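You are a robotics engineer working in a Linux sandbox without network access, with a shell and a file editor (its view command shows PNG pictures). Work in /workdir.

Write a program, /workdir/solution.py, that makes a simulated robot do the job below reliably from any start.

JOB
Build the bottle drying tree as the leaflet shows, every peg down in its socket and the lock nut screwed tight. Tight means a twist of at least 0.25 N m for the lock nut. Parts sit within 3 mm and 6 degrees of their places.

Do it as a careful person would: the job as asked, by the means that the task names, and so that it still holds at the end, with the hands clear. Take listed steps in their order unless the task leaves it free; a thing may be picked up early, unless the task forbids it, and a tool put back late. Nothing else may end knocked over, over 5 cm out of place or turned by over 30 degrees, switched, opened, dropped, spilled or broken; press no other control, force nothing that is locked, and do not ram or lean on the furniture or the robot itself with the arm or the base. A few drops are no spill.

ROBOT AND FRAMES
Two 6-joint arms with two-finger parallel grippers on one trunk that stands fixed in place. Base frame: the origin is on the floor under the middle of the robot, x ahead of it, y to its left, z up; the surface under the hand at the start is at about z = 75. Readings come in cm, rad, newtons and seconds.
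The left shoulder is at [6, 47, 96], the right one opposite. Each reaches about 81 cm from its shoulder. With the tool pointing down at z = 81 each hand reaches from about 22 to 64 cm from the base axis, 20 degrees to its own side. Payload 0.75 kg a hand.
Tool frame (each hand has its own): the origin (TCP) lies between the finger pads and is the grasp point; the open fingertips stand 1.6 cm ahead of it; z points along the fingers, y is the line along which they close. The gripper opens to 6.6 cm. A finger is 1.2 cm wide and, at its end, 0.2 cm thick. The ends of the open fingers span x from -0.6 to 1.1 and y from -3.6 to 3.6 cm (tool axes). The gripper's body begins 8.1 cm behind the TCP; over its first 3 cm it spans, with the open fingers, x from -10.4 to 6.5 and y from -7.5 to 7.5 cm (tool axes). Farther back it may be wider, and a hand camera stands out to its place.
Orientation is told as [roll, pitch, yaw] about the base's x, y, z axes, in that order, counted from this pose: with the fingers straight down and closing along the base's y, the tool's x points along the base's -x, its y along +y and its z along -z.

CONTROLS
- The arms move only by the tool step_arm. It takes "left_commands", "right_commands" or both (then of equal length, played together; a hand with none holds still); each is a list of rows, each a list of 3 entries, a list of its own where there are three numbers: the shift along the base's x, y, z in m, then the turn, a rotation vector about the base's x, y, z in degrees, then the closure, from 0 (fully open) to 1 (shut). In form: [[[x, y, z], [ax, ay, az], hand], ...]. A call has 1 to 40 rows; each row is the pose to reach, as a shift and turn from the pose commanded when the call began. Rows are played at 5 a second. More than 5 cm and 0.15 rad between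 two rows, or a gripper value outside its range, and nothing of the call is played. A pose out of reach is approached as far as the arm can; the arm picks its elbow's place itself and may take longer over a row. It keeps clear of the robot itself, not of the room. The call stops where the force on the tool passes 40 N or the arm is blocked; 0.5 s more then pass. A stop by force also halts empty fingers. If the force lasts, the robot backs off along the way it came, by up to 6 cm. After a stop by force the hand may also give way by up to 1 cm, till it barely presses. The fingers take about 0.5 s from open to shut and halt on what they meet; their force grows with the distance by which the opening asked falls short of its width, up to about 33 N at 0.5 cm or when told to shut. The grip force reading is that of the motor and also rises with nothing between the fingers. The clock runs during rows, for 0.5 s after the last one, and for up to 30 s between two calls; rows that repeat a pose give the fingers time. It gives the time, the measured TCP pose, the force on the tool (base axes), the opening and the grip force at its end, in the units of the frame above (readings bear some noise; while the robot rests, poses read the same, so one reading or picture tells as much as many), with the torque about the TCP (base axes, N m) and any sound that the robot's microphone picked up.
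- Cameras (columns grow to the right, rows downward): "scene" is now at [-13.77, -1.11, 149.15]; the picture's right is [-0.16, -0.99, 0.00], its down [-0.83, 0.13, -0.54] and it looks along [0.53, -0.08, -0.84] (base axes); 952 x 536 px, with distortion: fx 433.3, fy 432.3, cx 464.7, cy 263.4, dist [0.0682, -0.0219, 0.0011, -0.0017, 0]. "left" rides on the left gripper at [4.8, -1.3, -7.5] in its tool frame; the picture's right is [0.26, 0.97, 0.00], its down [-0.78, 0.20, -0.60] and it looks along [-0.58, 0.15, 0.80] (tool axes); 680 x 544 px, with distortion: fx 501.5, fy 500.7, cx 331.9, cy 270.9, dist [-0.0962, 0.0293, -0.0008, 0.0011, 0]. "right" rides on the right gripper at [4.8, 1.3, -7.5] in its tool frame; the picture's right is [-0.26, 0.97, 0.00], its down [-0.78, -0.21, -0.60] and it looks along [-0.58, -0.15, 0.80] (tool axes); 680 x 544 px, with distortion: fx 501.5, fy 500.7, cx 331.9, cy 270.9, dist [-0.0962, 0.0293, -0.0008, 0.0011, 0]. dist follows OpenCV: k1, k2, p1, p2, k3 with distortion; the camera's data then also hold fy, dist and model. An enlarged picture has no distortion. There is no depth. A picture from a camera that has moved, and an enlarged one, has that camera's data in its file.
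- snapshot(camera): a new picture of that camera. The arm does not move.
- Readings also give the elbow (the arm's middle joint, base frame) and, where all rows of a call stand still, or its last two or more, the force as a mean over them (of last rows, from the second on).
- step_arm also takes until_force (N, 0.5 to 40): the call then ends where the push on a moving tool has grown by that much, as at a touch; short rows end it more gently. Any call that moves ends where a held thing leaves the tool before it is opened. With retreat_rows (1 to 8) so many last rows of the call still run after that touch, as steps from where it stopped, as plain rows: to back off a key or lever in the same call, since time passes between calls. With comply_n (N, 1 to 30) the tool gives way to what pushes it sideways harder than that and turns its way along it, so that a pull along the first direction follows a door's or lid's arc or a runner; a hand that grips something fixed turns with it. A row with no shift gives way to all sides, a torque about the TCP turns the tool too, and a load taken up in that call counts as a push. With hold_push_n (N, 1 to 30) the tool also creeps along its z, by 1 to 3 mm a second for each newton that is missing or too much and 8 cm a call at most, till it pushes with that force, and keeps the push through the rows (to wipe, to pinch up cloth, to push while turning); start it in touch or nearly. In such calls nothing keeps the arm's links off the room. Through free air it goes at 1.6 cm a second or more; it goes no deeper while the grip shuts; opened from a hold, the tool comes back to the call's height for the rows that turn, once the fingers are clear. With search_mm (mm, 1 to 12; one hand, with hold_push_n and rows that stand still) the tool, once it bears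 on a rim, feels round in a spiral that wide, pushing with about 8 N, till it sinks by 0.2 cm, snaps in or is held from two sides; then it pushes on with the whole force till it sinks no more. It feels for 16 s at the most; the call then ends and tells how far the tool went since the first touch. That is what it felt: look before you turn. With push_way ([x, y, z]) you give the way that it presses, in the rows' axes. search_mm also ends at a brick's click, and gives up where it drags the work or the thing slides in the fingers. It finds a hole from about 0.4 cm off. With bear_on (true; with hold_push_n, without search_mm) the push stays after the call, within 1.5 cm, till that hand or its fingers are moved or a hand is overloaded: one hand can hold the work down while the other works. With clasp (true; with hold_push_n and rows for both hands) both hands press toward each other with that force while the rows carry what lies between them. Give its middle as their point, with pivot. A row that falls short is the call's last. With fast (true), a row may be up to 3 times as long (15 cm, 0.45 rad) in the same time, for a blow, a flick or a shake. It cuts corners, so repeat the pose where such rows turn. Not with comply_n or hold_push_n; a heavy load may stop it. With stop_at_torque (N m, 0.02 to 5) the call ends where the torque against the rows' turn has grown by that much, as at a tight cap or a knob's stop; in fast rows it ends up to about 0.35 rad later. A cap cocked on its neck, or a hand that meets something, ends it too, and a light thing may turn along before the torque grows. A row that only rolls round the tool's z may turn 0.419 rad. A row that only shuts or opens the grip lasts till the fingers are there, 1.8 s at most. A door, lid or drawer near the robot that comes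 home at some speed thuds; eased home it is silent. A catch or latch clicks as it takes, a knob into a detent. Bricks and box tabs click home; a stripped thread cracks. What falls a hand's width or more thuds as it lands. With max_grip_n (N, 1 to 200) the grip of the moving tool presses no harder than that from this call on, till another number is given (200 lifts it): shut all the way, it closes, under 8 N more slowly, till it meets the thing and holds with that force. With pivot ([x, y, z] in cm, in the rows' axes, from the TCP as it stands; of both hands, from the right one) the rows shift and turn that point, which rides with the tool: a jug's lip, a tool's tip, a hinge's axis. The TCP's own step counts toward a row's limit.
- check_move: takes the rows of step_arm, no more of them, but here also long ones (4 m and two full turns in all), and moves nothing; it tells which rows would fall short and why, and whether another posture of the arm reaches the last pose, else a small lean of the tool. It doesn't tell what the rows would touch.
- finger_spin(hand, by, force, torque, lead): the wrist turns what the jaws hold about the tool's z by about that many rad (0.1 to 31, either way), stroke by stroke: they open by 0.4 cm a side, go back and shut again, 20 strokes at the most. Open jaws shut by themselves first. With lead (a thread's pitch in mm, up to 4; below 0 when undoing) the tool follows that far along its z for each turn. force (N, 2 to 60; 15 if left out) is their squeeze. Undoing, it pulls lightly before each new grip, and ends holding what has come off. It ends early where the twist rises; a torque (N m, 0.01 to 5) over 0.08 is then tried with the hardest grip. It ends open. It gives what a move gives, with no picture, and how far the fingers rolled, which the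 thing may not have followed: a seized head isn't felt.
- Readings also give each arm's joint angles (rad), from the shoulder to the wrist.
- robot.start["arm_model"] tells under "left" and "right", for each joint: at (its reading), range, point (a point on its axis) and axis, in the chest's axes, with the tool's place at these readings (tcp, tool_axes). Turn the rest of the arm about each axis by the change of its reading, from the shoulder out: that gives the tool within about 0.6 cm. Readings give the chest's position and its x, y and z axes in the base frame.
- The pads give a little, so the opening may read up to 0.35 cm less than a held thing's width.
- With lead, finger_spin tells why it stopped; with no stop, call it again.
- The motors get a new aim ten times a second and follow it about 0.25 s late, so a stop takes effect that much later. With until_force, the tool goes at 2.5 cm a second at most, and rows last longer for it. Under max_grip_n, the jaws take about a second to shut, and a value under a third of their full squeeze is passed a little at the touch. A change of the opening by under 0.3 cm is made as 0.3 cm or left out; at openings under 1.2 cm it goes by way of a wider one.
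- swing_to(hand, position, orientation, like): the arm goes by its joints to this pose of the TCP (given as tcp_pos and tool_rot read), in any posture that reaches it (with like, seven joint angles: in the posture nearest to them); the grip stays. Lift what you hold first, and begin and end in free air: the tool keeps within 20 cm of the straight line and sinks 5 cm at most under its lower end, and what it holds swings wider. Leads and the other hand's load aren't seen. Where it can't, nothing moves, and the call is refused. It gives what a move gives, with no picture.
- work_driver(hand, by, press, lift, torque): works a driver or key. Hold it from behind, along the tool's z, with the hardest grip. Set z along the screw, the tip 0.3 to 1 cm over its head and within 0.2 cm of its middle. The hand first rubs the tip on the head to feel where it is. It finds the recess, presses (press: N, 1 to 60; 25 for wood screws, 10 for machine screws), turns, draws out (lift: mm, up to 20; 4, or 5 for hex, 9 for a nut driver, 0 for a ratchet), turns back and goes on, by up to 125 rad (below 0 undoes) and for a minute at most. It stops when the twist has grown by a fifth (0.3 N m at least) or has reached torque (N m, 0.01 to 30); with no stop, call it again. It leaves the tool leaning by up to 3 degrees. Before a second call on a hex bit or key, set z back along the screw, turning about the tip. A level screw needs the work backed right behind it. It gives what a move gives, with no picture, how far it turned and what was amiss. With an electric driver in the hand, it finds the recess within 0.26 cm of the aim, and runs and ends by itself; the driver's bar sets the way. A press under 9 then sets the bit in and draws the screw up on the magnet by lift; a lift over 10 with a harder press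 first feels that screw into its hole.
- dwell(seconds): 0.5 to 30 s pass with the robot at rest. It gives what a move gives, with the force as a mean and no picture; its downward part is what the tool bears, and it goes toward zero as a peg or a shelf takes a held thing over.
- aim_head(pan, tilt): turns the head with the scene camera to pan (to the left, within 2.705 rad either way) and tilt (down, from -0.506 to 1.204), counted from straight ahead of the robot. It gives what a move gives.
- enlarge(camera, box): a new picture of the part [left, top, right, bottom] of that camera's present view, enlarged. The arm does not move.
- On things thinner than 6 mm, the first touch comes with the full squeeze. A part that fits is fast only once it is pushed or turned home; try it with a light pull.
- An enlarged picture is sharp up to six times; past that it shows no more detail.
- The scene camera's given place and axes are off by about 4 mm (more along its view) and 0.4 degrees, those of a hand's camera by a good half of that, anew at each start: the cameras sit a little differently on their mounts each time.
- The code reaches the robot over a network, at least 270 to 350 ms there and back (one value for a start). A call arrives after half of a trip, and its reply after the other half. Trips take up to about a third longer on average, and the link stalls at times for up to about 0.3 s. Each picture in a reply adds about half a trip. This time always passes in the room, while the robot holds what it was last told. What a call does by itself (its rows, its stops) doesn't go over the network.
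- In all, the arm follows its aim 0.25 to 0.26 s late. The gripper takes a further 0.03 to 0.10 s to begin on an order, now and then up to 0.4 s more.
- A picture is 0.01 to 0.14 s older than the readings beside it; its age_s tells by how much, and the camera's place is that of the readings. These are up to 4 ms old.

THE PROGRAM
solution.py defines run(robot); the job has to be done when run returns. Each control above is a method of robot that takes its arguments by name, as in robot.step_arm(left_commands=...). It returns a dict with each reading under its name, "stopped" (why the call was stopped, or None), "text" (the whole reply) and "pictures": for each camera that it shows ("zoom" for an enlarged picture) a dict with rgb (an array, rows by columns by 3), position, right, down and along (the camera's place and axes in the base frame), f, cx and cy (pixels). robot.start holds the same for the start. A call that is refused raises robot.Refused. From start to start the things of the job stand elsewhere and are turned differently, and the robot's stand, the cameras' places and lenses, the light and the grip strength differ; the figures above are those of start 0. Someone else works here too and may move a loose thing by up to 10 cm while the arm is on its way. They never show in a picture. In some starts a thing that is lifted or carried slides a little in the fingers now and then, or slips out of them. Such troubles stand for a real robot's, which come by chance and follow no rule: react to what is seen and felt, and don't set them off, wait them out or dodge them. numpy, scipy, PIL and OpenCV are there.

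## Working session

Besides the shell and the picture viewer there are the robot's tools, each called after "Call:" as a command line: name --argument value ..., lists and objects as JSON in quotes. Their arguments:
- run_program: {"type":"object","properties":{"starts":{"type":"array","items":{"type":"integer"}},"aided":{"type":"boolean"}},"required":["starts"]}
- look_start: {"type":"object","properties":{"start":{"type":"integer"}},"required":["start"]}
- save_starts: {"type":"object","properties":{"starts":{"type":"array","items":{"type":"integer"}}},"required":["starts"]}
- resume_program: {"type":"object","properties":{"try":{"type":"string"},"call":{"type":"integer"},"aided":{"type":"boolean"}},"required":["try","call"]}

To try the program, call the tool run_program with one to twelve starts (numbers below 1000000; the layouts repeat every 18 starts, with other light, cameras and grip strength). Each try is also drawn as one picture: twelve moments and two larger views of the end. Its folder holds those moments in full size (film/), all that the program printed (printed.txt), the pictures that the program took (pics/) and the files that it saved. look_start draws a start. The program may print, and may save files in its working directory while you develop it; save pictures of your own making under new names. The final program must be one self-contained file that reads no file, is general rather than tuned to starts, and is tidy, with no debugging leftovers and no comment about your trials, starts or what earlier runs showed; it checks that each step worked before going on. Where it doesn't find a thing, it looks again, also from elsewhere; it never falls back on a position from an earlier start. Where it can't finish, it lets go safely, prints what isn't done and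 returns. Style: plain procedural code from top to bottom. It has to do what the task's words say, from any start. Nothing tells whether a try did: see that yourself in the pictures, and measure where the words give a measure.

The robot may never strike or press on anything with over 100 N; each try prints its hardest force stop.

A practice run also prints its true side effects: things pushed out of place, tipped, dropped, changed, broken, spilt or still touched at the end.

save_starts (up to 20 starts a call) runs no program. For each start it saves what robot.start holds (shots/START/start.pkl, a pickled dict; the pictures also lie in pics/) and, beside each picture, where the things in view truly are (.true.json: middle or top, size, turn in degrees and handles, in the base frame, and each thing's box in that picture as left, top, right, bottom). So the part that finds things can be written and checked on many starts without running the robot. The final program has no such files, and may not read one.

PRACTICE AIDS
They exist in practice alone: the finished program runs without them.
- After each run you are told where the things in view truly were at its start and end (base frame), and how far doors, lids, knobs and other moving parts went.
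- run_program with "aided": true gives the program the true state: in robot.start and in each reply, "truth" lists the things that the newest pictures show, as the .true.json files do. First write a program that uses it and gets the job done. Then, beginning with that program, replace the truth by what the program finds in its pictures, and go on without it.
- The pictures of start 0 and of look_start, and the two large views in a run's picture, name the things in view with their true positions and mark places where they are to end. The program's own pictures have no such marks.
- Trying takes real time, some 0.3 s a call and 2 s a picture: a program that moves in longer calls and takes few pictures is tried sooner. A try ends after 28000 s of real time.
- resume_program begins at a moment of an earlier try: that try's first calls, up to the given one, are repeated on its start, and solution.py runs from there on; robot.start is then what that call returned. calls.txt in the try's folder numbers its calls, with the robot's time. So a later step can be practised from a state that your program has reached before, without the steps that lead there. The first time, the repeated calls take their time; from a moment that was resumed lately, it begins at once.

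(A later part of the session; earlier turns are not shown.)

Call:
run_program --starts '[72,75,76,80,82,84,85,77,78,88,89,74]'

```text
start 72: the program ran to its end; ended at 2293 s after 997 calls; force stops 0; side effects: none; picture: runs/031_start72/film.png
truly, at the start (base frame, cm): spacer ring middle [36.2, -35.2, 77.2], turned -86.0 degrees; peg hub middle [52.6, -30.1, 78.5], turned -17.0 degrees; long peg middle [49.0, 24.2, 81.9], turned -90.0 degrees; long peg middle [49.0, 19.8, 81.9], turned -90.0 degrees; long peg middle [49.0, 15.4, 81.9], turned -90.0 degrees; long peg middle [49.0, 11.0, 81.9], turned -90.0 degrees; spacer ring middle [28.9, -36.9, 77.2], turned -143.0 degrees; peg hub middle [50.6, -50.6, 77.7], turned -110.0 degrees; long peg middle [54.5, 24.2, 81.9], turned -90.0 degrees; long peg middle [54.5, 19.8, 81.9], turned -90.0 degrees; long peg middle [54.5, 15.4, 81.9], turned -90.0 degrees; long peg middle [54.5, 11.0, 81.9], turned -90.0 degrees; spacer ring middle [62.6, -36.7, 77.2], turned -103.0 degrees; peg hub middle [34.1, -50.8, 77.7], turned 116.0 degrees; short peg middle [39.5, 24.2, 80.2], turned -90.0 degrees; short peg middle [39.5, 19.8, 80.2], turned -90.0 degrees
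truly, at the end (base frame, cm): spacer ring middle [47.6, -8.9, 85.8], turned 135.0 degrees; peg hub middle [47.6, -8.9, 82.5], turned -135.0 degrees; long peg middle [51.9, -13.3, 85.7], turned 73.0 degrees; long peg middle [43.2, -4.6, 85.7], turned -107.0 degrees; long peg middle [51.9, -4.6, 85.7], turned 163.0 degrees; long peg middle [53.7, -9.0, 92.3], turned 136.0 degrees; spacer ring middle [47.6, -8.9, 92.4], turned 45.0 degrees; peg hub middle [47.6, -8.9, 89.1], turned -45.0 degrees; long peg middle [43.2, -13.3, 85.7], turned -17.0 degrees; long peg middle [47.6, -15.1, 92.3], turned 28.0 degrees; long peg middle [47.6, -2.8, 92.3], turned 49.0 degrees; long peg middle [41.5, -8.9, 92.3], turned -179.0 degrees; spacer ring middle [47.6, -8.9, 79.2], turned 45.0 degrees; peg hub middle [47.6, -8.9, 95.7], turned 44.0 degrees; short peg middle [51.2, -5.4, 97.5], turned 162.0 degrees; short peg middle [51.1, -12.5, 97.5], turned 74.0 degrees
Step 2: the right arm was stopped: stopped in row 6 (right hand): the held thing left the tool; the commanded pose is now the measured one.
The tree is built and its lock nut is tight.

start 75: the program ran to its end; ended at 2302 s after 970 calls; force stops 0; side effects: none; picture: runs/031_start75/film.png
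truly, at the start (base frame, cm): spacer ring middle [41.0, -33.5, 77.2], turned 178.0 degrees; peg hub middle [54.0, -34.8, 78.5], turned -90.0 degrees; long peg middle [49.0, 19.2, 81.9], turned -90.0 degrees; long peg middle [49.0, 14.8, 81.9], turned -90.0 degrees; long peg middle [49.0, 10.4, 81.9], turned -90.0 degrees; long peg middle [49.0, 6.0, 81.9], turned -90.0 degrees; spacer ring middle [29.9, -32.8, 77.2], turned -101.0 degrees; peg hub middle [61.6, -49.4, 78.5], turned 75.0 degrees; long peg middle [54.5, 19.2, 81.9], turned -90.0 degrees; long peg middle [54.5, 14.8, 81.9], turned -90.0 degrees; long peg middle [54.5, 10.4, 81.9], turned -90.0 degrees; long peg middle [54.5, 6.0, 81.9], turned -90.0 degrees; spacer ring middle [31.5, -25.7, 77.2], turned 111.0 degrees; peg hub middle [36.9, -46.7, 78.5], turned -112.0 degrees; short peg middle [39.5, 19.2, 80.2], turned -90.0 degrees; short peg middle [39.5, 14.8, 80.2], turned -90.0 degrees
truly, at the end (base frame, cm): spacer ring middle [46.6, -9.7, 92.4], turned -126.0 degrees; peg hub middle [46.6, -9.7, 82.5], turned -35.0 degrees; long peg middle [41.5, -6.2, 85.7], turned -76.0 degrees; long peg middle [43.0, -14.7, 85.7], turned -2.0 degrees; long peg middle [50.1, -4.7, 85.7], turned 14.0 degrees; long peg middle [45.6, -3.6, 92.3], turned 0.0 degrees; spacer ring middle [46.6, -9.7, 85.8], turned 54.0 degrees; peg hub middle [46.6, -9.7, 89.1], turned -36.0 degrees; long peg middle [51.6, -13.3, 85.7], turned -76.0 degrees; long peg middle [52.6, -8.7, 92.3], turned 127.0 degrees; long peg middle [40.5, -10.7, 92.3], turned -162.0 degrees; long peg middle [47.5, -15.7, 92.3], turned 95.0 degrees; spacer ring middle [46.6, -9.7, 79.2], turned -127.0 degrees; peg hub middle [46.6, -9.7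, 95.7], turned 144.0 degrees; short peg middle [50.7, -12.7, 97.5], turned 82.0 degrees; short peg middle [49.6, -5.6, 97.5], turned 175.0 degrees
Step 1: the spacer ring does not go over the post.
The tree is built and its lock nut is tight.

start 76: the program ran to its end; ended at 2448 s after 1056 calls; force stops 0; side effects: none; picture: runs/031_start76/film.png
truly, at the start (base frame, cm): spacer ring middle [52.1, -42.7, 77.2], turned -14.0 degrees; peg hub middle [54.0, -24.8, 78.5], turned -90.0 degrees; long peg middle [49.0, 29.2, 81.9], turned -90.0 degrees; long peg middle [49.0, 24.8, 81.9], turned -90.0 degrees; long peg middle [49.0, 20.4, 81.9], turned -90.0 degrees; long peg middle [49.0, 16.0, 81.9], turned -90.0 degrees; spacer ring middle [28.6, -32.1, 77.2], turned 63.0 degrees; peg hub middle [41.2, -31.5, 78.5], turned 174.0 degrees; long peg middle [54.5, 29.2, 81.9], turned -90.0 degrees; long peg middle [54.5, 24.8, 81.9], turned -90.0 degrees; long peg middle [54.5, 20.4, 81.9], turned -90.0 degrees; long peg middle [54.5, 16.0, 81.9], turned -90.0 degrees; spacer ring middle [45.6, -41.5, 77.2], turned 40.0 degrees; peg hub middle [35.0, -43.0, 78.5], turned -16.0 degrees; short peg middle [39.5, 29.2, 80.2], turned -90.0 degrees; short peg middle [39.5, 24.8, 80.2], turned -90.0 degrees
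truly, at the end (base frame, cm): spacer ring middle [46.6, -8.2, 79.2], turned 158.0 degrees; peg hub middle [46.6, -8.2, 82.5], turned -110.0 degrees; long peg middle [48.7, -2.4, 85.7], turned -172.0 degrees; long peg middle [40.8, -6.1, 85.7], turned -82.0 degrees; long peg middle [44.4, -14.0, 85.7], turned 8.0 degrees; long peg middle [52.2, -5.8, 92.3], turned 141.0 degrees; spacer ring middle [46.6, -8.2, 92.4], turned -22.0 degrees; peg hub middle [46.6, -8.2, 89.1], turned -22.0 degrees; long peg middle [52.3, -10.3, 85.7], turned 79.0 degrees; long peg middle [44.2, -2.5, 92.3], turned -130.0 degrees; long peg middle [40.9, -10.6, 92.3], turned -40.0 degrees; long peg middle [48.9, -13.9, 92.3], turned 73.0 degrees; spacer ring middle [46.6, -8.2, 85.8], turned 158.0 degrees; peg hub middle [46.6, -8.2, 95.7], turned 68.0 degrees; short peg middle [48.5, -3.5, 97.5], turned -175.0 degrees; short peg middle [41.9, -6.2, 97.5], turned -85.0 degrees
The tree is built and its lock nut is tight.

start 80: the program ran to its end; ended at 2307 s after 1009 calls; force stops 0; side effects: none; picture: runs/031_start80/film.png
truly, at the start (base frame, cm): spacer ring middle [43.4, -45.8, 76.0], turned 6.0 degrees; peg hub middle [56.4, -26.1, 78.5], turned -174.0 degrees; long peg middle [54.0, 29.2, 81.9], turned -90.0 degrees; long peg middle [54.0, 24.8, 81.9], turned -90.0 degrees; long peg middle [54.0, 20.4, 81.9], turned -90.0 degrees; long peg middle [54.0, 16.0, 81.9], turned -90.0 degrees; spacer ring middle [45.2, -21.5, 77.2], turned 100.0 degrees; peg hub middle [56.6, -45.7, 77.7], turned -52.0 degrees; long peg middle [59.5, 29.2, 81.9], turned -90.0 degrees; long peg middle [59.5, 24.8, 81.9], turned -90.0 degrees; long peg middle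 [59.5, 20.4, 81.9], turned -90.0 degrees; long peg middle [59.5, 16.0, 81.9], turned -90.0 degrees; spacer ring middle [34.8, -14.5, 77.2], turned 23.0 degrees; peg hub middle [36.8, -33.0, 78.5], turned 4.0 degrees; short peg middle [44.5, 29.2, 80.2], turned -90.0 degrees; short peg middle [44.5, 24.8, 80.2], turned -90.0 degrees
truly, at the end (base frame, cm): spacer ring middle [47.4, -8.3, 85.8], turned 37.0 degrees; peg hub middle [47.4, -8.3, 95.7], turned -144.0 degrees; long peg middle [51.1, -13.2, 85.7], turned 46.0 degrees; long peg middle [52.3, -4.6, 85.7], turned 155.0 degrees; long peg middle [43.7, -3.4, 85.7], turned -115.0 degrees; long peg middle [46.5, -14.4, 92.3], turned 163.0 degrees; spacer ring middle [47.4, -8.3, 92.4], turned 127.0 degrees; peg hub middle [47.4, -8.3, 89.1], turned 37.0 degrees; long peg middle [42.5, -12.0, 85.7], turned 118.0 degrees; long peg middle [53.5, -9.2, 92.3], turned -89.0 degrees; long peg middle [48.3, -2.2, 92.3], turned -17.0 degrees; long peg middle [41.3, -7.4, 92.3], turned 73.0 degrees; spacer ring middle [47.4, -8.3, 79.2], turned -144.0 degrees; peg hub middle [47.4, -8.3, 82.5], turned -143.0 degrees; short peg middle [51.5, -5.3, 97.5], turned 154.0 degrees; short peg middle [43.3, -11.3, 97.5], turned -26.0 degrees
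The tree is built and its lock nut is tight.

start 82: the program ran to its end; ended at 2324 s after 999 calls; force stops 0; side effects: none; picture: runs/031_start82/film.png
truly, at the start (base frame, cm): spacer ring middle [56.5, -44.5, 76.7], turned -160.0 degrees; peg hub middle [54.0, -24.8, 78.5], turned -90.0 degrees; long peg middle [49.0, 29.2, 81.9], turned -90.0 degrees; long peg middle [49.0, 24.8, 81.9], turned -90.0 degrees; long peg middle [49.0, 20.4, 81.9], turned -90.0 degrees; long peg middle [49.0, 16.0, 81.9], turned -90.0 degrees; spacer ring middle [30.0, -16.2, 77.2], turned 40.0 degrees; peg hub middle [39.2, -28.7, 78.5], turned -11.0 degrees; long peg middle [54.5, 29.2, 81.9], turned -90.0 degrees; long peg middle [54.5, 24.8, 81.9], turned -90.0 degrees; long peg middle [54.5, 20.4, 81.9], turned -90.0 degrees; long peg middle [54.5, 16.0, 81.9], turned -90.0 degrees; spacer ring middle [30.0, -37.1, 77.2], turned -54.0 degrees; peg hub middle [41.9, -45.7, 77.7], turned -173.0 degrees; short peg middle [39.5, 29.2, 80.2], turned -90.0 degrees; short peg middle [39.5, 24.8, 80.2], turned -90.0 degrees
truly, at the end (base frame, cm): spacer ring middle [47.6, -8.3, 79.2], turned -129.0 degrees; peg hub middle [47.6, -8.3, 95.7], turned -131.0 degrees; long peg middle [51.3, -3.4, 85.7], turned 170.0 degrees; long peg middle [42.7, -4.5, 85.7], turned -100.0 degrees; long peg middle [43.8, -13.2, 85.7], turned 170.0 degrees; long peg middle [48.0, -14.4, 92.3], turned 32.0 degrees; spacer ring middle [47.6, -8.3, 85.8], turned -40.0 degrees; peg hub middle [47.6, -8.3, 89.1], turned 139.0 degrees; long peg middle [52.4, -12.1, 85.7], turned 61.0 degrees; long peg middle [53.7, -7.8, 92.3], turned 122.0 degrees; long peg middle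 [47.1, -2.1, 92.3], turned -148.0 degrees; long peg middle [41.4, -8.7, 92.3], turned -58.0 degrees; spacer ring middle [47.6, -8.3, 92.4], turned 139.0 degrees; peg hub middle [47.6, -8.3, 82.5], turned 52.0 degrees; short peg middle [50.9, -4.5, 97.5], turned 166.0 degrees; short peg middle [43.8, -4.9, 97.5], turned -104.0 degrees
The tree is built and its lock nut is tight.

start 84: the program ran to its end; ended at 2424 s after 1059 calls; force stops 0; side effects: none; picture: runs/031_start84/film.png
truly, at the start (base frame, cm): spacer ring middle [46.3, -40.3, 76.6], turned -180.0 degrees; peg hub middle [59.0, -19.8, 78.5], turned -90.0 degrees; long peg middle [54.0, 34.2, 81.9], turned -90.0 degrees; long peg middle [54.0, 29.8, 81.9], turned -90.0 degrees; long peg middle [54.0, 25.4, 81.9], turned -90.0 degrees; long peg middle [54.0, 21.0, 81.9], turned -90.0 degrees; spacer ring middle [41.7, -15.8, 77.2], turned 43.0 degrees; peg hub middle [66.5, -34.3, 78.5], turned -56.0 degrees; long peg middle [59.5, 34.2, 81.9], turned -90.0 degrees; long peg middle [59.5, 29.8, 81.9], turned -90.0 degrees; long peg middle [59.5, 25.4, 81.9], turned -90.0 degrees; long peg middle [59.5, 21.0, 81.9], turned -90.0 degrees; spacer ring middle [33.6, -11.0, 77.2], turned 144.0 degrees; peg hub middle [36.9, -31.2, 78.5], turned -78.0 degrees; short peg middle [44.5, 34.2, 80.2], turned -90.0 degrees; short peg middle [44.5, 29.8, 80.2], turned -90.0 degrees
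truly, at the end (base frame, cm): spacer ring middle [47.6, -9.1, 79.2], turned -151.0 degrees; peg hub middle [47.7, -9.1, 95.7], turned 29.0 degrees; long peg middle [53.0, -6.0, 85.7], turned 129.0 degrees; long peg middle [44.6, -3.8, 85.7], turned -141.0 degrees; long peg middle [42.4, -12.2, 85.7], turned -32.0 degrees; long peg middle [50.8, -14.4, 85.7], turned 58.0 degrees; spacer ring middle [47.7, -9.1, 92.4], turned -151.0 degrees; peg hub middle [47.7, -9.1, 89.1], turned 118.0 degrees; long peg middle [53.6, -10.9, 92.3], turned 82.0 degrees; long peg middle [49.5, -3.2, 92.3], turned 172.0 degrees; long peg middle [41.8, -7.3, 92.3], turned 64.0 degrees; long peg middle [45.9, -15.0, 92.3], turned -150.0 degrees; spacer ring middle [47.7, -9.1, 85.8], turned -151.0 degrees; peg hub middle [47.7, -9.1, 82.5], turned -150.0 degrees; short peg middle [45.2, -4.7, 97.5], turned -142.0 degrees; short peg middle [50.2, -13.6, 97.5], turned 57.0 degrees
The tree is built and its lock nut is tight.

start 85: the program ran to its end; ended at 2273 s after 958 calls; force stops 0; side effects: none; picture: runs/031_start85/film.png
truly, at the start (base frame, cm): spacer ring middle [45.1, -28.8, 77.2], turned 0.0 degrees; peg hub middle [54.0, -24.8, 78.5], turned -90.0 degrees; long peg middle [49.0, 29.2, 81.9], turned -90.0 degrees; long peg middle [49.0, 24.8, 81.9], turned -90.0 degrees; long peg middle [49.0, 20.4, 81.9], turned -90.0 degrees; long peg middle [49.0, 16.0, 81.9], turned -90.0 degrees; spacer ring middle [29.8, -30.3, 77.2], turned 45.0 degrees; peg hub middle [47.1, -45.7, 77.7], turned 148.0 degrees; long peg middle [54.5, 29.2, 81.9], turned -90.0 degrees; long peg middle [54.5, 24.8, 81.9], turned -90.0 degrees; long peg middle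 [54.5, 20.4, 81.9], turned -90.0 degrees; long peg middle [54.5, 16.0, 81.9], turned -90.0 degrees; spacer ring middle [38.4, -30.7, 77.2], turned -100.0 degrees; peg hub middle [33.5, -40.2, 78.5], turned 107.0 degrees; short peg middle [39.5, 29.2, 80.2], turned -90.0 degrees; short peg middle [39.5, 24.8, 80.2], turned -90.0 degrees
truly, at the end (base frame, cm): spacer ring middle [47.5, -9.4, 92.4], turned -40.0 degrees; peg hub middle [47.5, -9.5, 82.5], turned 141.0 degrees; long peg middle [52.2, -13.4, 85.7], turned -120.0 degrees; long peg middle [51.4, -4.7, 85.7], turned 169.0 degrees; long peg middle [42.7, -5.6, 85.7], turned -101.0 degrees; long peg middle [48.0, -15.6, 92.3], turned 33.0 degrees; spacer ring middle [47.5, -9.5, 85.8], turned -129.0 degrees; peg hub middle [47.5, -9.4, 89.1], turned 50.0 degrees; long peg middle [43.6, -14.2, 85.7], turned -30.0 degrees; long peg middle [53.6, -8.9, 92.3], turned 123.0 degrees; long peg middle [46.9, -3.3, 92.3], turned -147.0 degrees; long peg middle [41.3, -10.0, 92.3], turned -57.0 degrees; spacer ring middle [47.5, -9.5, 79.2], turned 141.0 degrees; peg hub middle [47.5, -9.4, 95.7], turned -39.0 degrees; short peg middle [50.6, -5.5, 97.5], turned 169.0 degrees; short peg middle [43.5, -6.3, 97.5], turned -101.0 degrees
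The tree is built and its lock nut is tight.

start 77: the program ran to its end; ended at 2389 s after 1064 calls; force stops 0; side effects: none; picture: runs/031_start77/film.png
truly, at the start (base frame, cm): spacer ring middle [29.6, -38.3, 77.2], turned 30.0 degrees; peg hub middle [52.5, -30.4, 78.5], turned -24.0 degrees; long peg middle [49.0, 29.2, 81.9], turned -90.0 degrees; long peg middle [49.0, 24.8, 81.9], turned -90.0 degrees; long peg middle [49.0, 20.4, 81.9], turned -90.0 degrees; long peg middle [49.0, 16.0, 81.9], turned -90.0 degrees; spacer ring middle [29.0, -31.5, 77.2], turned -106.0 degrees; peg hub middle [49.2, -45.8, 77.8], turned 170.0 degrees; long peg middle [54.5, 29.2, 81.9], turned -90.0 degrees; long peg middle [54.5, 24.8, 81.9], turned -90.0 degrees; long peg middle [54.5, 20.4, 81.9], turned -90.0 degrees; long peg middle [54.5, 16.0, 81.9], turned -90.0 degrees; spacer ring middle [29.6, -21.0, 77.2], turned 46.0 degrees; peg hub middle [39.0, -35.8, 78.5], turned -90.0 degrees; short peg middle [39.5, 29.2, 80.2], turned -90.0 degrees; short peg middle [39.5, 24.8, 80.2], turned -90.0 degrees
truly, at the end (base frame, cm): spacer ring middle [46.8, -8.8, 92.4], turned -139.0 degrees; peg hub middle [46.8, -8.8, 95.7], turned -49.0 degrees; long peg middle [51.0, -13.3, 85.7], turned 71.0 degrees; long peg middle [51.3, -4.6, 85.7], turned 161.0 degrees; long peg middle [42.6, -4.2, 85.7], turned -109.0 degrees; long peg middle [46.4, -14.9, 92.3], turned 24.0 degrees; spacer ring middle [46.8, -8.7, 85.8], turned -49.0 degrees; peg hub middle [46.8, -8.8, 89.1], turned 41.0 degrees; long peg middle [42.3, -12.9, 85.7], turned -56.0 degrees; long peg middle [53.0, -9.2, 92.3], turned 114.0 degrees; long peg middle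 [47.2, -2.6, 92.3], turned -156.0 degrees; long peg middle [40.7, -8.4, 92.3], turned -66.0 degrees; spacer ring middle [46.8, -8.8, 79.2], turned 42.0 degrees; peg hub middle [46.8, -8.8, 82.5], turned 133.0 degrees; short peg middle [50.7, -5.4, 97.5], turned 159.0 degrees; short peg middle [43.5, -5.0, 97.5], turned -111.0 degrees
Step 2: the red hub has slipped out of the fingers.
The tree is built and its lock nut is tight.

start 78: the program ran to its end; ended at 2350 s after 1009 calls; force stops 0; side effects: none; picture: runs/031_start78/film.png
truly, at the start (base frame, cm): spacer ring middle [51.2, -45.3, 76.6], turned 65.0 degrees; peg hub middle [64.0, -24.8, 78.5], turned -90.0 degrees; long peg middle [59.0, 29.2, 81.9], turned -90.0 degrees; long peg middle [59.0, 24.8, 81.9], turned -90.0 degrees; long peg middle [59.0, 20.4, 81.9], turned -90.0 degrees; long peg middle [59.0, 16.0, 81.9], turned -90.0 degrees; spacer ring middle [45.0, -23.8, 77.2], turned -90.0 degrees; peg hub middle [64.9, -39.1, 78.5], turned -36.0 degrees; long peg middle [64.5, 29.2, 81.9], turned -90.0 degrees; long peg middle [64.5, 24.8, 81.9], turned -90.0 degrees; long peg middle [64.5, 20.4, 81.9], turned -90.0 degrees; long peg middle [64.5, 16.0, 81.9], turned -90.0 degrees; spacer ring middle [40.3, -32.3, 77.2], turned 110.0 degrees; peg hub middle [49.0, -35.8, 78.5], turned -90.0 degrees; short peg middle [49.5, 29.2, 80.2], turned -90.0 degrees; short peg middle [49.5, 24.8, 80.2], turned -90.0 degrees
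truly, at the end (base frame, cm): spacer ring middle [49.7, -8.9, 85.8], turned -45.0 degrees; peg hub middle [49.7, -8.8, 95.7], turned -44.0 degrees; long peg middle [54.2, -13.0, 85.7], turned -83.0 degrees; long peg middle [53.9, -4.3, 85.7], turned -52.0 degrees; long peg middle [45.2, -4.7, 85.7], turned 123.0 degrees; long peg middle [49.8, -15.0, 92.3], turned -21.0 degrees; spacer ring middle [49.7, -8.8, 79.2], turned 136.0 degrees; peg hub middle [49.7, -8.9, 89.1], turned 135.0 degrees; long peg middle [45.5, -13.4, 85.7], turned -147.0 degrees; long peg middle [55.9, -8.8, 92.3], turned 118.0 degrees; long peg middle [49.7, -2.7, 92.3], turned -152.0 degrees; long peg middle [43.6, -8.9, 92.3], turned -117.0 degrees; spacer ring middle [49.7, -8.9, 92.4], turned -135.0 degrees; peg hub middle [49.7, -8.8, 82.5], turned 137.0 degrees; short peg middle [46.2, -12.5, 97.5], turned -36.0 degrees; short peg middle [53.3, -12.4, 97.5], turned 73.0 degrees
The tree is built and its lock nut is tight.

start 88: the program ran to its end; ended at 2164 s after 947 calls; force stops 0; side effects: none; picture: runs/031_start88/film.png
truly, at the start (base frame, cm): spacer ring middle [30.9, -20.3, 77.2], turned 170.0 degrees; peg hub middle [52.6, -32.7, 78.5], turned 87.0 degrees; long peg middle [49.0, 19.2, 81.9], turned -90.0 degrees; long peg middle [49.0, 14.8, 81.9], turned -90.0 degrees; long peg middle [49.0, 10.4, 81.9], turned -90.0 degrees; long peg middle [49.0, 6.0, 81.9], turned -90.0 degrees; spacer ring middle [61.5, -45.9, 77.2], turned 18.0 degrees; peg hub middle [44.3, -44.6, 78.5], turned 19.0 degrees; long peg middle [54.5, 19.2, 81.9], turned -90.0 degrees; long peg middle [54.5, 14.8, 81.9], turned -90.0 degrees; long peg middle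 [54.5, 10.4, 81.9], turned -90.0 degrees; long peg middle [54.5, 6.0, 81.9], turned -90.0 degrees; spacer ring middle [43.5, -54.5, 76.7], turned -9.0 degrees; peg hub middle [32.4, -51.4, 78.5], turned -106.0 degrees; short peg middle [39.5, 19.2, 80.2], turned -90.0 degrees; short peg middle [39.5, 14.8, 80.2], turned -90.0 degrees
truly, at the end (base frame, cm): spacer ring middle [47.2, -10.4, 92.4], turned 45.0 degrees; peg hub middle [47.2, -10.4, 82.5], turned 136.0 degrees; long peg middle [51.5, -5.9, 85.7], turned -148.0 degrees; long peg middle [42.8, -6.1, 85.7], turned 96.0 degrees; long peg middle [51.7, -14.6, 85.7], turned -84.0 degrees; long peg middle [47.2, -4.2, 92.3], turned -133.0 degrees; spacer ring middle [47.3, -10.4, 79.2], turned -45.0 degrees; peg hub middle [47.2, -10.4, 89.1], turned 135.0 degrees; long peg middle [42.9, -14.8, 85.7], turned -16.0 degrees; long peg middle [53.4, -10.4, 92.3], turned -40.0 degrees; long peg middle [41.1, -10.4, 92.3], turned 81.0 degrees; long peg middle [47.2, -16.5, 92.3], turned 76.0 degrees; spacer ring middle [47.2, -10.4, 85.8], turned -45.0 degrees; peg hub middle [47.2, -10.3, 95.7], turned -46.0 degrees; short peg middle [50.7, -14.0, 97.5], turned 72.0 degrees; short peg middle [50.9, -6.8, 97.5], turned 171.0 degrees
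The tree is built and its lock nut is tight.

start 89: the program ran to its end; ended at 2433 s after 1011 calls; force stops 0; side effects: none; picture: runs/031_start89/film.png
truly, at the start (base frame, cm): spacer ring middle [48.3, -44.6, 76.7], turned 35.0 degrees; peg hub middle [58.0, -24.3, 78.5], turned -18.0 degrees; long peg middle [54.0, 29.2, 81.9], turned -90.0 degrees; long peg middle [54.0, 24.8, 81.9], turned -90.0 degrees; long peg middle [54.0, 20.4, 81.9], turned -90.0 degrees; long peg middle [54.0, 16.0, 81.9], turned -90.0 degrees; spacer ring middle [34.7, -36.7, 77.2], turned -176.0 degrees; peg hub middle [66.2, -38.0, 78.5], turned 152.0 degrees; long peg middle [59.5, 29.2, 81.9], turned -90.0 degrees; long peg middle [59.5, 24.8, 81.9], turned -90.0 degrees; long peg middle [59.5, 20.4, 81.9], turned -90.0 degrees; long peg middle [59.5, 16.0, 81.9], turned -90.0 degrees; spacer ring middle [33.6, -28.4, 77.2], turned 108.0 degrees; peg hub middle [44.0, -35.8, 78.5], turned -90.0 degrees; short peg middle [44.5, 29.2, 80.2], turned -90.0 degrees; short peg middle [44.5, 24.8, 80.2], turned -90.0 degrees
truly, at the end (base frame, cm): spacer ring middle [51.2, -9.1, 85.8], turned -48.0 degrees; peg hub middle [51.2, -9.1, 95.7], turned 41.0 degrees; long peg middle [55.3, -13.7, 85.7], turned -129.0 degrees; long peg middle [55.8, -5.0, 85.7], turned 160.0 degrees; long peg middle [47.1, -4.5, 85.7], turned -111.0 degrees; long peg middle [50.8, -15.3, 92.3], turned 24.0 degrees; spacer ring middle [51.2, -9.1, 92.4], turned 132.0 degrees; peg hub middle [51.2, -9.1, 89.1], turned -49.0 degrees; long peg middle [46.6, -13.2, 85.7], turned 123.0 degrees; long peg middle [57.3, -9.5, 92.3], turned 114.0 degrees; long peg middle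 [51.5, -3.0, 92.3], turned -156.0 degrees; long peg middle [45.0, -8.7, 92.3], turned -121.0 degrees; spacer ring middle [51.1, -9.1, 79.2], turned -48.0 degrees; peg hub middle [51.2, -9.1, 82.5], turned 132.0 degrees; short peg middle [54.5, -12.9, 97.5], turned 69.0 degrees; short peg middle [55.0, -5.8, 97.5], turned 122.0 degrees
The tree is built and its lock nut is tight.

start 74: the program ran to its end; ended at 2005 s after 912 calls; force stops 6, the hardest at 40 N; side effects: bt knob is still touched; picture: runs/031_start74/film.png
truly, at the start (base frame, cm): spacer ring middle [52.2, -29.7, 77.2], turned 97.0 degrees; peg hub middle [71.0, -41.2, 78.5], turned -6.0 degrees; long peg middle [59.0, 29.2, 81.9], turned -90.0 degrees; long peg middle [59.0, 24.8, 81.9], turned -90.0 degrees; long peg middle [59.0, 20.4, 81.9], turned -90.0 degrees; long peg middle [59.0, 16.0, 81.9], turned -90.0 degrees; spacer ring middle [59.5, -21.8, 77.2], turned 98.0 degrees; peg hub middle [58.0, -46.8, 77.3], turned -5.0 degrees; long peg middle [64.5, 29.2, 81.9], turned -90.0 degrees; long peg middle [64.5, 24.8, 81.9], turned -90.0 degrees; long peg middle [64.5, 20.4, 81.9], turned -90.0 degrees; long peg middle [64.5, 16.0, 81.9], turned -90.0 degrees; spacer ring middle [60.6, -33.1, 77.2], turned -1.0 degrees; peg hub middle [43.5, -42.2, 78.5], turned 48.0 degrees; short peg middle [49.5, 29.2, 80.2], turned -90.0 degrees; short peg middle [49.5, 24.8, 80.2], turned -90.0 degrees
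truly, at the end (base frame, cm): spacer ring middle [45.0, -16.4, 80.7], turned -21.0 degrees; peg hub middle [45.4, -14.1, 97.0], turned 69.0 degrees; long peg middle [50.9, -17.8, 87.3], turned -64.0 degrees; long peg middle [47.4, -9.9, 86.3], turned 166.0 degrees; long peg middle [39.4, -13.3, 87.0], turned 150.0 degrees; long peg middle [47.8, -20.1, 94.4], turned -6.0 degrees; spacer ring middle [45.3, -14.6, 93.7], turned 159.0 degrees; peg hub middle [45.2, -15.0, 90.5], turned 69.0 degrees; long peg middle [42.9, -21.2, 88.0], turned 57.0 degrees; long peg middle [50.9, -12.1, 93.2], turned 96.0 degrees; long peg middle [42.8, -9.0, 92.9], turned 179.0 degrees; long peg middle [39.7, -17.1, 94.2], turned -71.0 degrees; spacer ring middle [45.2, -15.5, 87.2], turned 69.0 degrees; peg hub middle [45.1, -16.0, 84.0], turned 158.0 degrees; short peg middle [50.1, -15.7, 99.0], turned 78.0 degrees; short peg middle [43.6, -18.5, 99.5], turned -11.0 degrees
Step 19: the right arm was stopped: stopped in row 10 (right hand): the force on the tool passed its limit at 40 N (the readings are from after the stop); the commanded pose is now the measured one.
Step 19: the right arm was stopped: stopped in row 8 (right hand): the force on the tool passed its limit at 40 N (the readings are from after the stop); the commanded pose is now the measured one.
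Step 19: the right arm was stopped: stopped in row 7 (right hand): the force on the tool passed its limit at 40 N (the readings are from after the stop); the commanded pose is now the measured one.
Step 19: the right arm was stopped: stopped in row 7 (right hand): the force on the tool passed its limit at 40 N (the readings are from after the stop); the commanded pose is now the measured one.
Step 19: the right arm was stopped: stopped in row 3 (right hand): the force on the tool passed its limit at 40 N (the readings are from after the stop); the commanded pose is now the measured one.
The hands are not clear: the right arm was stopped: stopped in row 3 (right hand): the force on the tool passed its limit at 40 N (the readings are from after the stop); the commanded pose is now the measured one.
Not fitted: lock nut.
The lock nut is not tight.
```

```bash
cd /workdir; awk '/STEP 19/{f=1} f' runs/031_start74/log.txt | sed -E 's/\[".*joints allow[^"]*",? ?//' | cut -c1-250 | head -70
```

```text
[ 1885  4116] STEP 19 False
[ 1895  4124] travel left tcp [ 28.    56.   107.96] miss [-0.    0.   -0.04] [-0.05  0.04 -0.02] F [10.1, 2.8, 6.1] M [0.14, -0.32, 0.04] w 2.95 lead [ -1 -22   3   2   4  -1] --+++-
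[ 1901  4128] travel right tcp [ 27.9  -55.91 108.13] miss [-0.1   0.09  0.13] [0.19 0.03 0.21] F [10.5, -2.4, 4.8] M [-0.09, -0.15, -0.05] w 6.58 lead [ -1 -18   1   2   0   1] --+++-
[ 1901  4129] PLAN_NUT right nut [39.6   1.09 76.24] az 15 tilt 40 cpu 0.8
[ 1903  4131] set_grip right tcp [ 27.86 -55.9  108.1 ]  F [9.6, -2.6, 3.9] M [-0.14, -0.12, -0.02] w 6.58 lead [  1 -17  -1   0   0   3] --+++-
[ 1914  4141] travel right tcp [35.84 -0.07 83.14] miss [ 0.11 -0.17 -0.2 ] [-0.05  0.17 -0.2 ] F [-3.1, -11.5, 4.1] M [-0.15, 0.03, -0.22] w 6.58 lead [  4   3 -22   0  -4  -2] ++---+
[ 1914  4143] fit 121 surprise 5.3 cam 0.07,0.06 | base 0.90/1460 long 0.83/220 long 0.68/326 nut 0.74/1231
[ 1917  4145] go right tcp [37.61  0.7  80.85] miss [-0.04  0.13 -0.19] [ 0.09  0.32 -0.28] F [-6.8, -13.6, 4.2] M [-0.19, -0.07, -0.24] w 6.58 lead [ -3  -2 -12 -11  -7   2] -+----
[ 1918  4146] go right tcp [37.68  0.66 80.89] miss [ 0.04  0.09 -0.15] [-0.21 -0.2   0.25] F [6.8, 16.0, -7.7] M [0.04, 0.05, -0.05] w 6.58 lead [ -3 -51   4  -1  -7  -1] --+--+
[ 1918  4146] settle right tcp [37.68  0.66 80.89] miss [ 0.04  0.09 -0.15] [-0.21 -0.2   0.25] F [6.8, 16.0, -7.7] M [0.04, 0.05, -0.05] w 6.58 lead [ -3 -51   4  -1  -7  -1] --+--+
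[ 1920  4148] go right tcp [39.05  1.11 79.05] miss [-0.15  0.13 -0.07] [ 0.16  0.11 -0.08] F [-6.6, -12.9, 5.5] M [-0.15, -0.01, -0.31] w 6.58 lead [ -5  -5 -12  -5  -7  -3] -+----
[ 1921  4149] go right tcp [39.29  1.02 79.12] miss [ 0.08  0.04 -0.01] [0.04 0.12 0.27] F [3.5, 10.3, -8.9] M [0.2, 0.05, 0.22] w 6.58 lead [ -2 -51   5  -9  -2   7] --+---
[ 1921  4149] settle right tcp [39.29  1.02 79.12] miss [ 0.08  0.04 -0.01] [0.04 0.12 0.27] F [3.5, 10.3, -8.9] M [0.2, 0.05, 0.22] w 6.58 lead [ -2 -51   5  -9  -2   7] --+---
[ 1923  4152] set_grip right tcp [39.3   1.02 79.16]  F [1.6, 6.1, -1.5] M [0.2, 0.01, 0.25] w 4.42 lead [ -2 -51   6 -10  -4  10] --+---
[ 1925  4155] go right tcp [39.26  0.95 82.58] miss [-0.04 -0.06 -0.07] [ 0.21  0.07 -0.36] F [0.2, 0.1, -8.6] M [0.28, 0.05, 0.15] w 4.42 lead [ -2 -50 -16   4   3  -7] ---++-
[ 1936  4169] travel right tcp [ 50.67 -11.02 103.62] miss [-0.04 -0.17 -0.24] [-0.18 -0.05 -0.74] F [3.2, 0.6, 5.5] M [-0.06, 0.29, 0.15] w 4.41 lead [  4  10 -28   1  12   5] +++---
[ 1943  4177] travel left tcp [ 38.15   2.75 110.28] miss [-0.08  0.1   0.1 ] [-0.02 -0.25  0.14] F [-10.0, 14.8, -7.9] M [0.27, 0.28, -0.06] w 2.95 lead [  2  -1 -23   2  -2  -2] ++---+
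[ 1944  4180] set_grip left tcp [ 38.17   2.7  110.26]  F [-10.2, 15.0, -7.8] M [0.12, 0.23, -0.04] w 6.57 lead [  1  -2 -23   4   1  -2] ++---+
[ 1944  4185] fit 122 surprise 1.3 cam 0.05,0.02 0.05,0.06 | base 0.56/616 red 0.82/1719 red 0.67/370 green 0.77/830 long 0.83/323 long 0.87/275 long 0.88/254 long 0.85/172 short 0.88/218 short 0.30/512 short 0.88/427 nut 0.76/1896 d0.11,0.2
[ 1944  4185] LOOK_AT_HELD nut 0.76 pads [ 0.05  0.01  2.39 15.37 39.66] rel [ 0.04  0.16 24.02 -0.22 -0.32 35.99] cpu 1.1
[ 1948  4188] go right tcp [ 50.69 -10.9  102.53] miss [-0.03  0.   -0.35] [-0.38  0.43 -0.34] F [3.5, 1.3, 4.9] M [-0.19, 0.11, 0.14] w 4.41 lead [  2   1 -10   9   2  -2] ++++--
[ 1949  4191] go right tcp [ 50.59 -10.88 103.15] miss [-0.13  0.02  0.27] [-0.11 -0.23 -0.23] F [19.6, 10.3, 1.4] M [-0.21, 0.17, 0.12] w 4.41 lead [ -6 -42 -20  13   6  -5] ---++-
[ 1951  4193] go right tcp [ 50.64 -10.87 102.94] miss [-0.09  0.04  0.06] [ 0.23 -0.48  0.33] F [3.1, 2.0, 5.0] M [-0.28, 0.19, 0.14] w 4.41 lead [ -6   8 -28  10  12   8] -+-++-
[ 1952  4195] go right tcp [ 50.75 -11.01 102.48] miss [ 0.03 -0.11 -0.4 ] [-0.46  0.21  0.03] F [-13.0, -7.2, -2.8] M [0.11, 0.05, 0.01] w 4.41 lead [ -4   3 -29   5  10   0] -+--++
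[ 1952  4195] settle right tcp [ 50.75 -11.01 102.48] miss [ 0.03 -0.11 -0.4 ] [-0.46  0.21  0.03] F [-13.0, -7.2, -2.8] M [0.11, 0.05, 0.01] w 4.41 lead [ -4   3 -29   5  10   0] -+--++
[ 1952  4201] fit 123 surprise 1.9 cam 0.03,0.05 0.03,0.05 | base 0.54/486 red 0.80/1830 red 0.70/340 green 0.78/830 long 0.82/354 long 0.90/275 long 0.88/256 long 0.56/156 long 0.72/172 short 0.85/218 short 0.44/399 short 0.87/360 nut 0.73/1905
[ 1952  4201] LOOK_AT_HELD nut 0.73 pads [ 0.04  0.01  2.4  15.48 39.6 ] rel [-0.12  0.08 23.17  0.1  -0.49 36.49] cpu 1.1
[ 1956  4207] go right tcp [ 50.65 -10.96 102.63] miss [-0.07 -0.06 -0.05] [ 0.17  0.13 -0.37] F [17.0, 9.2, 1.9] M [-0.05, 0.05, 0.01] w 4.41 lead [ -4 -36 -26   7  11   4] --++--
[ 1957  4209] go right tcp [ 50.67 -11.06 102.58] miss [-0.06 -0.16 -0.11] [-0.1  -0.   -0.33] F [-17.0, -9.4, -4.2] M [0.03, 0.19, 0.1] w 4.41 lead [ -4  13 -46   5  19   5] -+--+-
[ 1958  4211] go right tcp [ 50.78 -10.76 102.43] miss [ 0.06  0.15 -0.25] [-0.    0.13  0.32] F [-21.5, -11.4, -6.0] M [0.01, -0.29, -0.2] w 4.41 lead [  2   0 -25   6  13   2] ++-+++
[ 1960  4215] go right tcp [ 50.9  -10.86 102.49] miss [ 0.18  0.05 -0.2 ] [-0.14  0.21 -0.12] F [16.7, 9.3, 0.1] M [0.01, -0.05, -0.09] w 4.41 lead [ -5 -50  -2   6   4  -4] --+--+
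[ 1960  4215] settle right tcp [ 50.9  -10.86 102.49] miss [ 0.18  0.05 -0.2 ] [-0.14  0.21 -0.12] F [16.7, 9.3, 0.1] M [0.01, -0.05, -0.09] w 4.41 lead [ -5 -50  -2   6   4  -4] --+--+
[ 1962  4220] BEAR miss [ 0.03 -0.02 -0.21  0.13  0.41  0.51] M [0.28, -0.51, -0.23] w 4.42 cpu 0.0
[ 1962  4220] PRESS [-0.01  0.01 22.89 -0.39 -0.18 37.05] F [-14.7, -8.3, 3.7] cpu 0.0
[ 1968  4235] BEAR miss [-0.04  0.03 -0.1   0.21  0.32 -0.59] M [0.46, -0.44, 0.3] w 4.41 cpu 0.0
[ 1968  4235] PRESS [ 0.07  0.01 22.89 -0.38 -0.07  5.95] F [-10.8, -16.9, -3.8] cpu 0.0
[ 1968  4241] fit 124 surprise 6.0 cam 0.02,0.04 0.12,0.06 | base 0.69/480 d0.12,0.1 red 0.70/1711 d0.12,0.1 red 0.65/338 d0.12,0.1 green 0.79/831 d0.12,0.1 long 0.78/375 d0.12,0.1 long 0.93/208 d0.12,0.1 long 0.85/276 d0.12,0.1 long 0.87/256 d0.12,0
[ 1968  4242] fit 124 surprise 6.0 cam 0.03,0.04 0.13,0.07 | base 0.69/480 d0.12,0.1 red 0.69/1711 d0.12,0.1 red 0.65/338 d0.12,0.1 green 0.80/831 d0.12,0.1 long 0.80/375 d0.12,0.1 long 0.93/208 d0.12,0.1 long 0.85/276 d0.12,0.1 long 0.87/256 d0.12,0
[ 1968  4242] LOOK_AT_HELD nut 0.61 pads [ 0.05  0.01  2.42 15.33 38.89] rel [ 0.22 -0.01 22.99  0.35 -0.04  5.99] cpu 2.1
[ 1973  4251] go right tcp [ 49.99 -10.6  103.12] miss [-0.35 -0.12 -0.78] [ 0.18  1.77 -0.93] F [-11.6, -14.5, -23.0] M [0.08, -0.31, 0.2] w 4.4 lead [ -2 -52 -31 -23  -1  -4] ---++-
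[ 1981  4269] travel left tcp [ 28.    55.78 107.86] miss [ 0.   -0.22 -0.14] [-0.1   0.01 -0.27] F [11.4, 2.2, 4.8] M [0.1, -0.35, 0.04] w 6.57 lead [ -9 -20  -2   1   9  -3] --+++-
[ 1981  4277]   REPLY stopped in row 10 (right hand): the force on the tool passed its limit at 40 N (the readings are from after the stop); the commanded pose is now the measured one 'stops so far: 1, the hardest at 40 N', 'stopped in row 10 (right 
[ 1984  4277] TROUBLE Trouble('the right arm was stopped: stopped in row 10 (right hand): the force on the tool passed its limit at 40 N (the readings are from after the stop); the commanded pose is now the measured one')
[ 1984  4277] STEP 19 True
[ 1985  4281] set_grip right tcp [ 48.41 -10.58 102.96]  F [2.7, 4.0, 0.8] M [0.19, 0.22, -0.09] w 4.4 lead [-2 -1 -3 10  1 -7] +++---
[ 1986  4292]   REPLY stopped in row 8 (right hand): the force on the tool passed its limit at 40 N (the readings are from after the stop); the commanded pose is now the measured one 'stops so far: 2, the hardest at 40 N', 'stopped in row 8 (right ha
[ 1989  4292] TROUBLE Trouble('the right arm was stopped: stopped in row 8 (right hand): the force on the tool passed its limit at 40 N (the readings are from after the stop); the commanded pose is now the measured one')
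[ 1989  4292] STEP 19 True
[ 1990  4295] set_grip right tcp [ 48.19 -12.47 103.31]  F [-16.0, -23.7, -15.3] M [0.24, -0.06, 0.14] w 4.41 lead [-3 -4  7  2 -3 -1] --+++-
[ 1991  4305]   REPLY stopped in row 7 (right hand): the force on the tool passed its limit at 40 N (the readings are from after the stop); the commanded pose is now the measured one 'stops so far: 3, the hardest at 40 N', 'stopped in row 7 (right ha
[ 1993  4305] TROUBLE Trouble('the right arm was stopped: stopped in row 7 (right hand): the force on the tool passed its limit at 40 N (the readings are from after the stop); the commanded pose is now the measured one')
[ 1993  4305] STEP 19 True
[ 1994  4309] set_grip right tcp [ 47.45 -12.24 103.52]  F [-9.3, -11.6, -15.5] M [0.29, 0.11, -0.05] w 4.41 lead [-4 -4  3 -3 -1  0] --++--
[ 1995  4318]   REPLY stopped in row 7 (right hand): the force on the tool passed its limit at 40 N (the readings are from after the stop); the commanded pose is now the measured one 'stops so far: 4, the hardest at 40 N', 'stopped in row 7 (right ha
[ 1998  4318] TROUBLE Trouble('the right arm was stopped: stopped in row 7 (right hand): the force on the tool passed its limit at 40 N (the readings are from after the stop); the commanded pose is now the measured one')
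[ 1998  4318] STEP 19 True
[ 1999  4322] set_grip right tcp [ 47.75 -13.44 105.02]  F [-4.1, -3.9, -10.2] M [0.19, 0.05, -0.1] w 4.41 lead [-5 -5  8 -1 -5 -1] --++--
[ 2000  4330]   REPLY stopped in row 3 (right hand): the force on the tool passed its limit at 40 N (the readings are from after the stop); the commanded pose is now the measured one 'stops so far: 5, the hardest at 40 N', 'stopped in row 3 (right ha
[ 2002  4330] TROUBLE Trouble('the right arm was stopped: stopped in row 3 (right hand): the force on the tool passed its limit at 40 N (the readings are from after the stop); the commanded pose is now the measured one')
[ 2003  4335] set_grip right tcp [ 46.53 -12.7  103.74]  F [-12.4, -14.7, -10.4] M [0.69, -0.43, 0.15] w 4.41 lead [ 1  1 -2 -3  2 -1] --++--
[ 2003  4341]   REPLY stopped in row 3 (right hand): the force on the tool passed its limit at 40 N (the readings are from after the stop); the commanded pose is now the measured one 'stops so far: 6, the hardest at 40 N', 'stopped in row 3 (right ha
```

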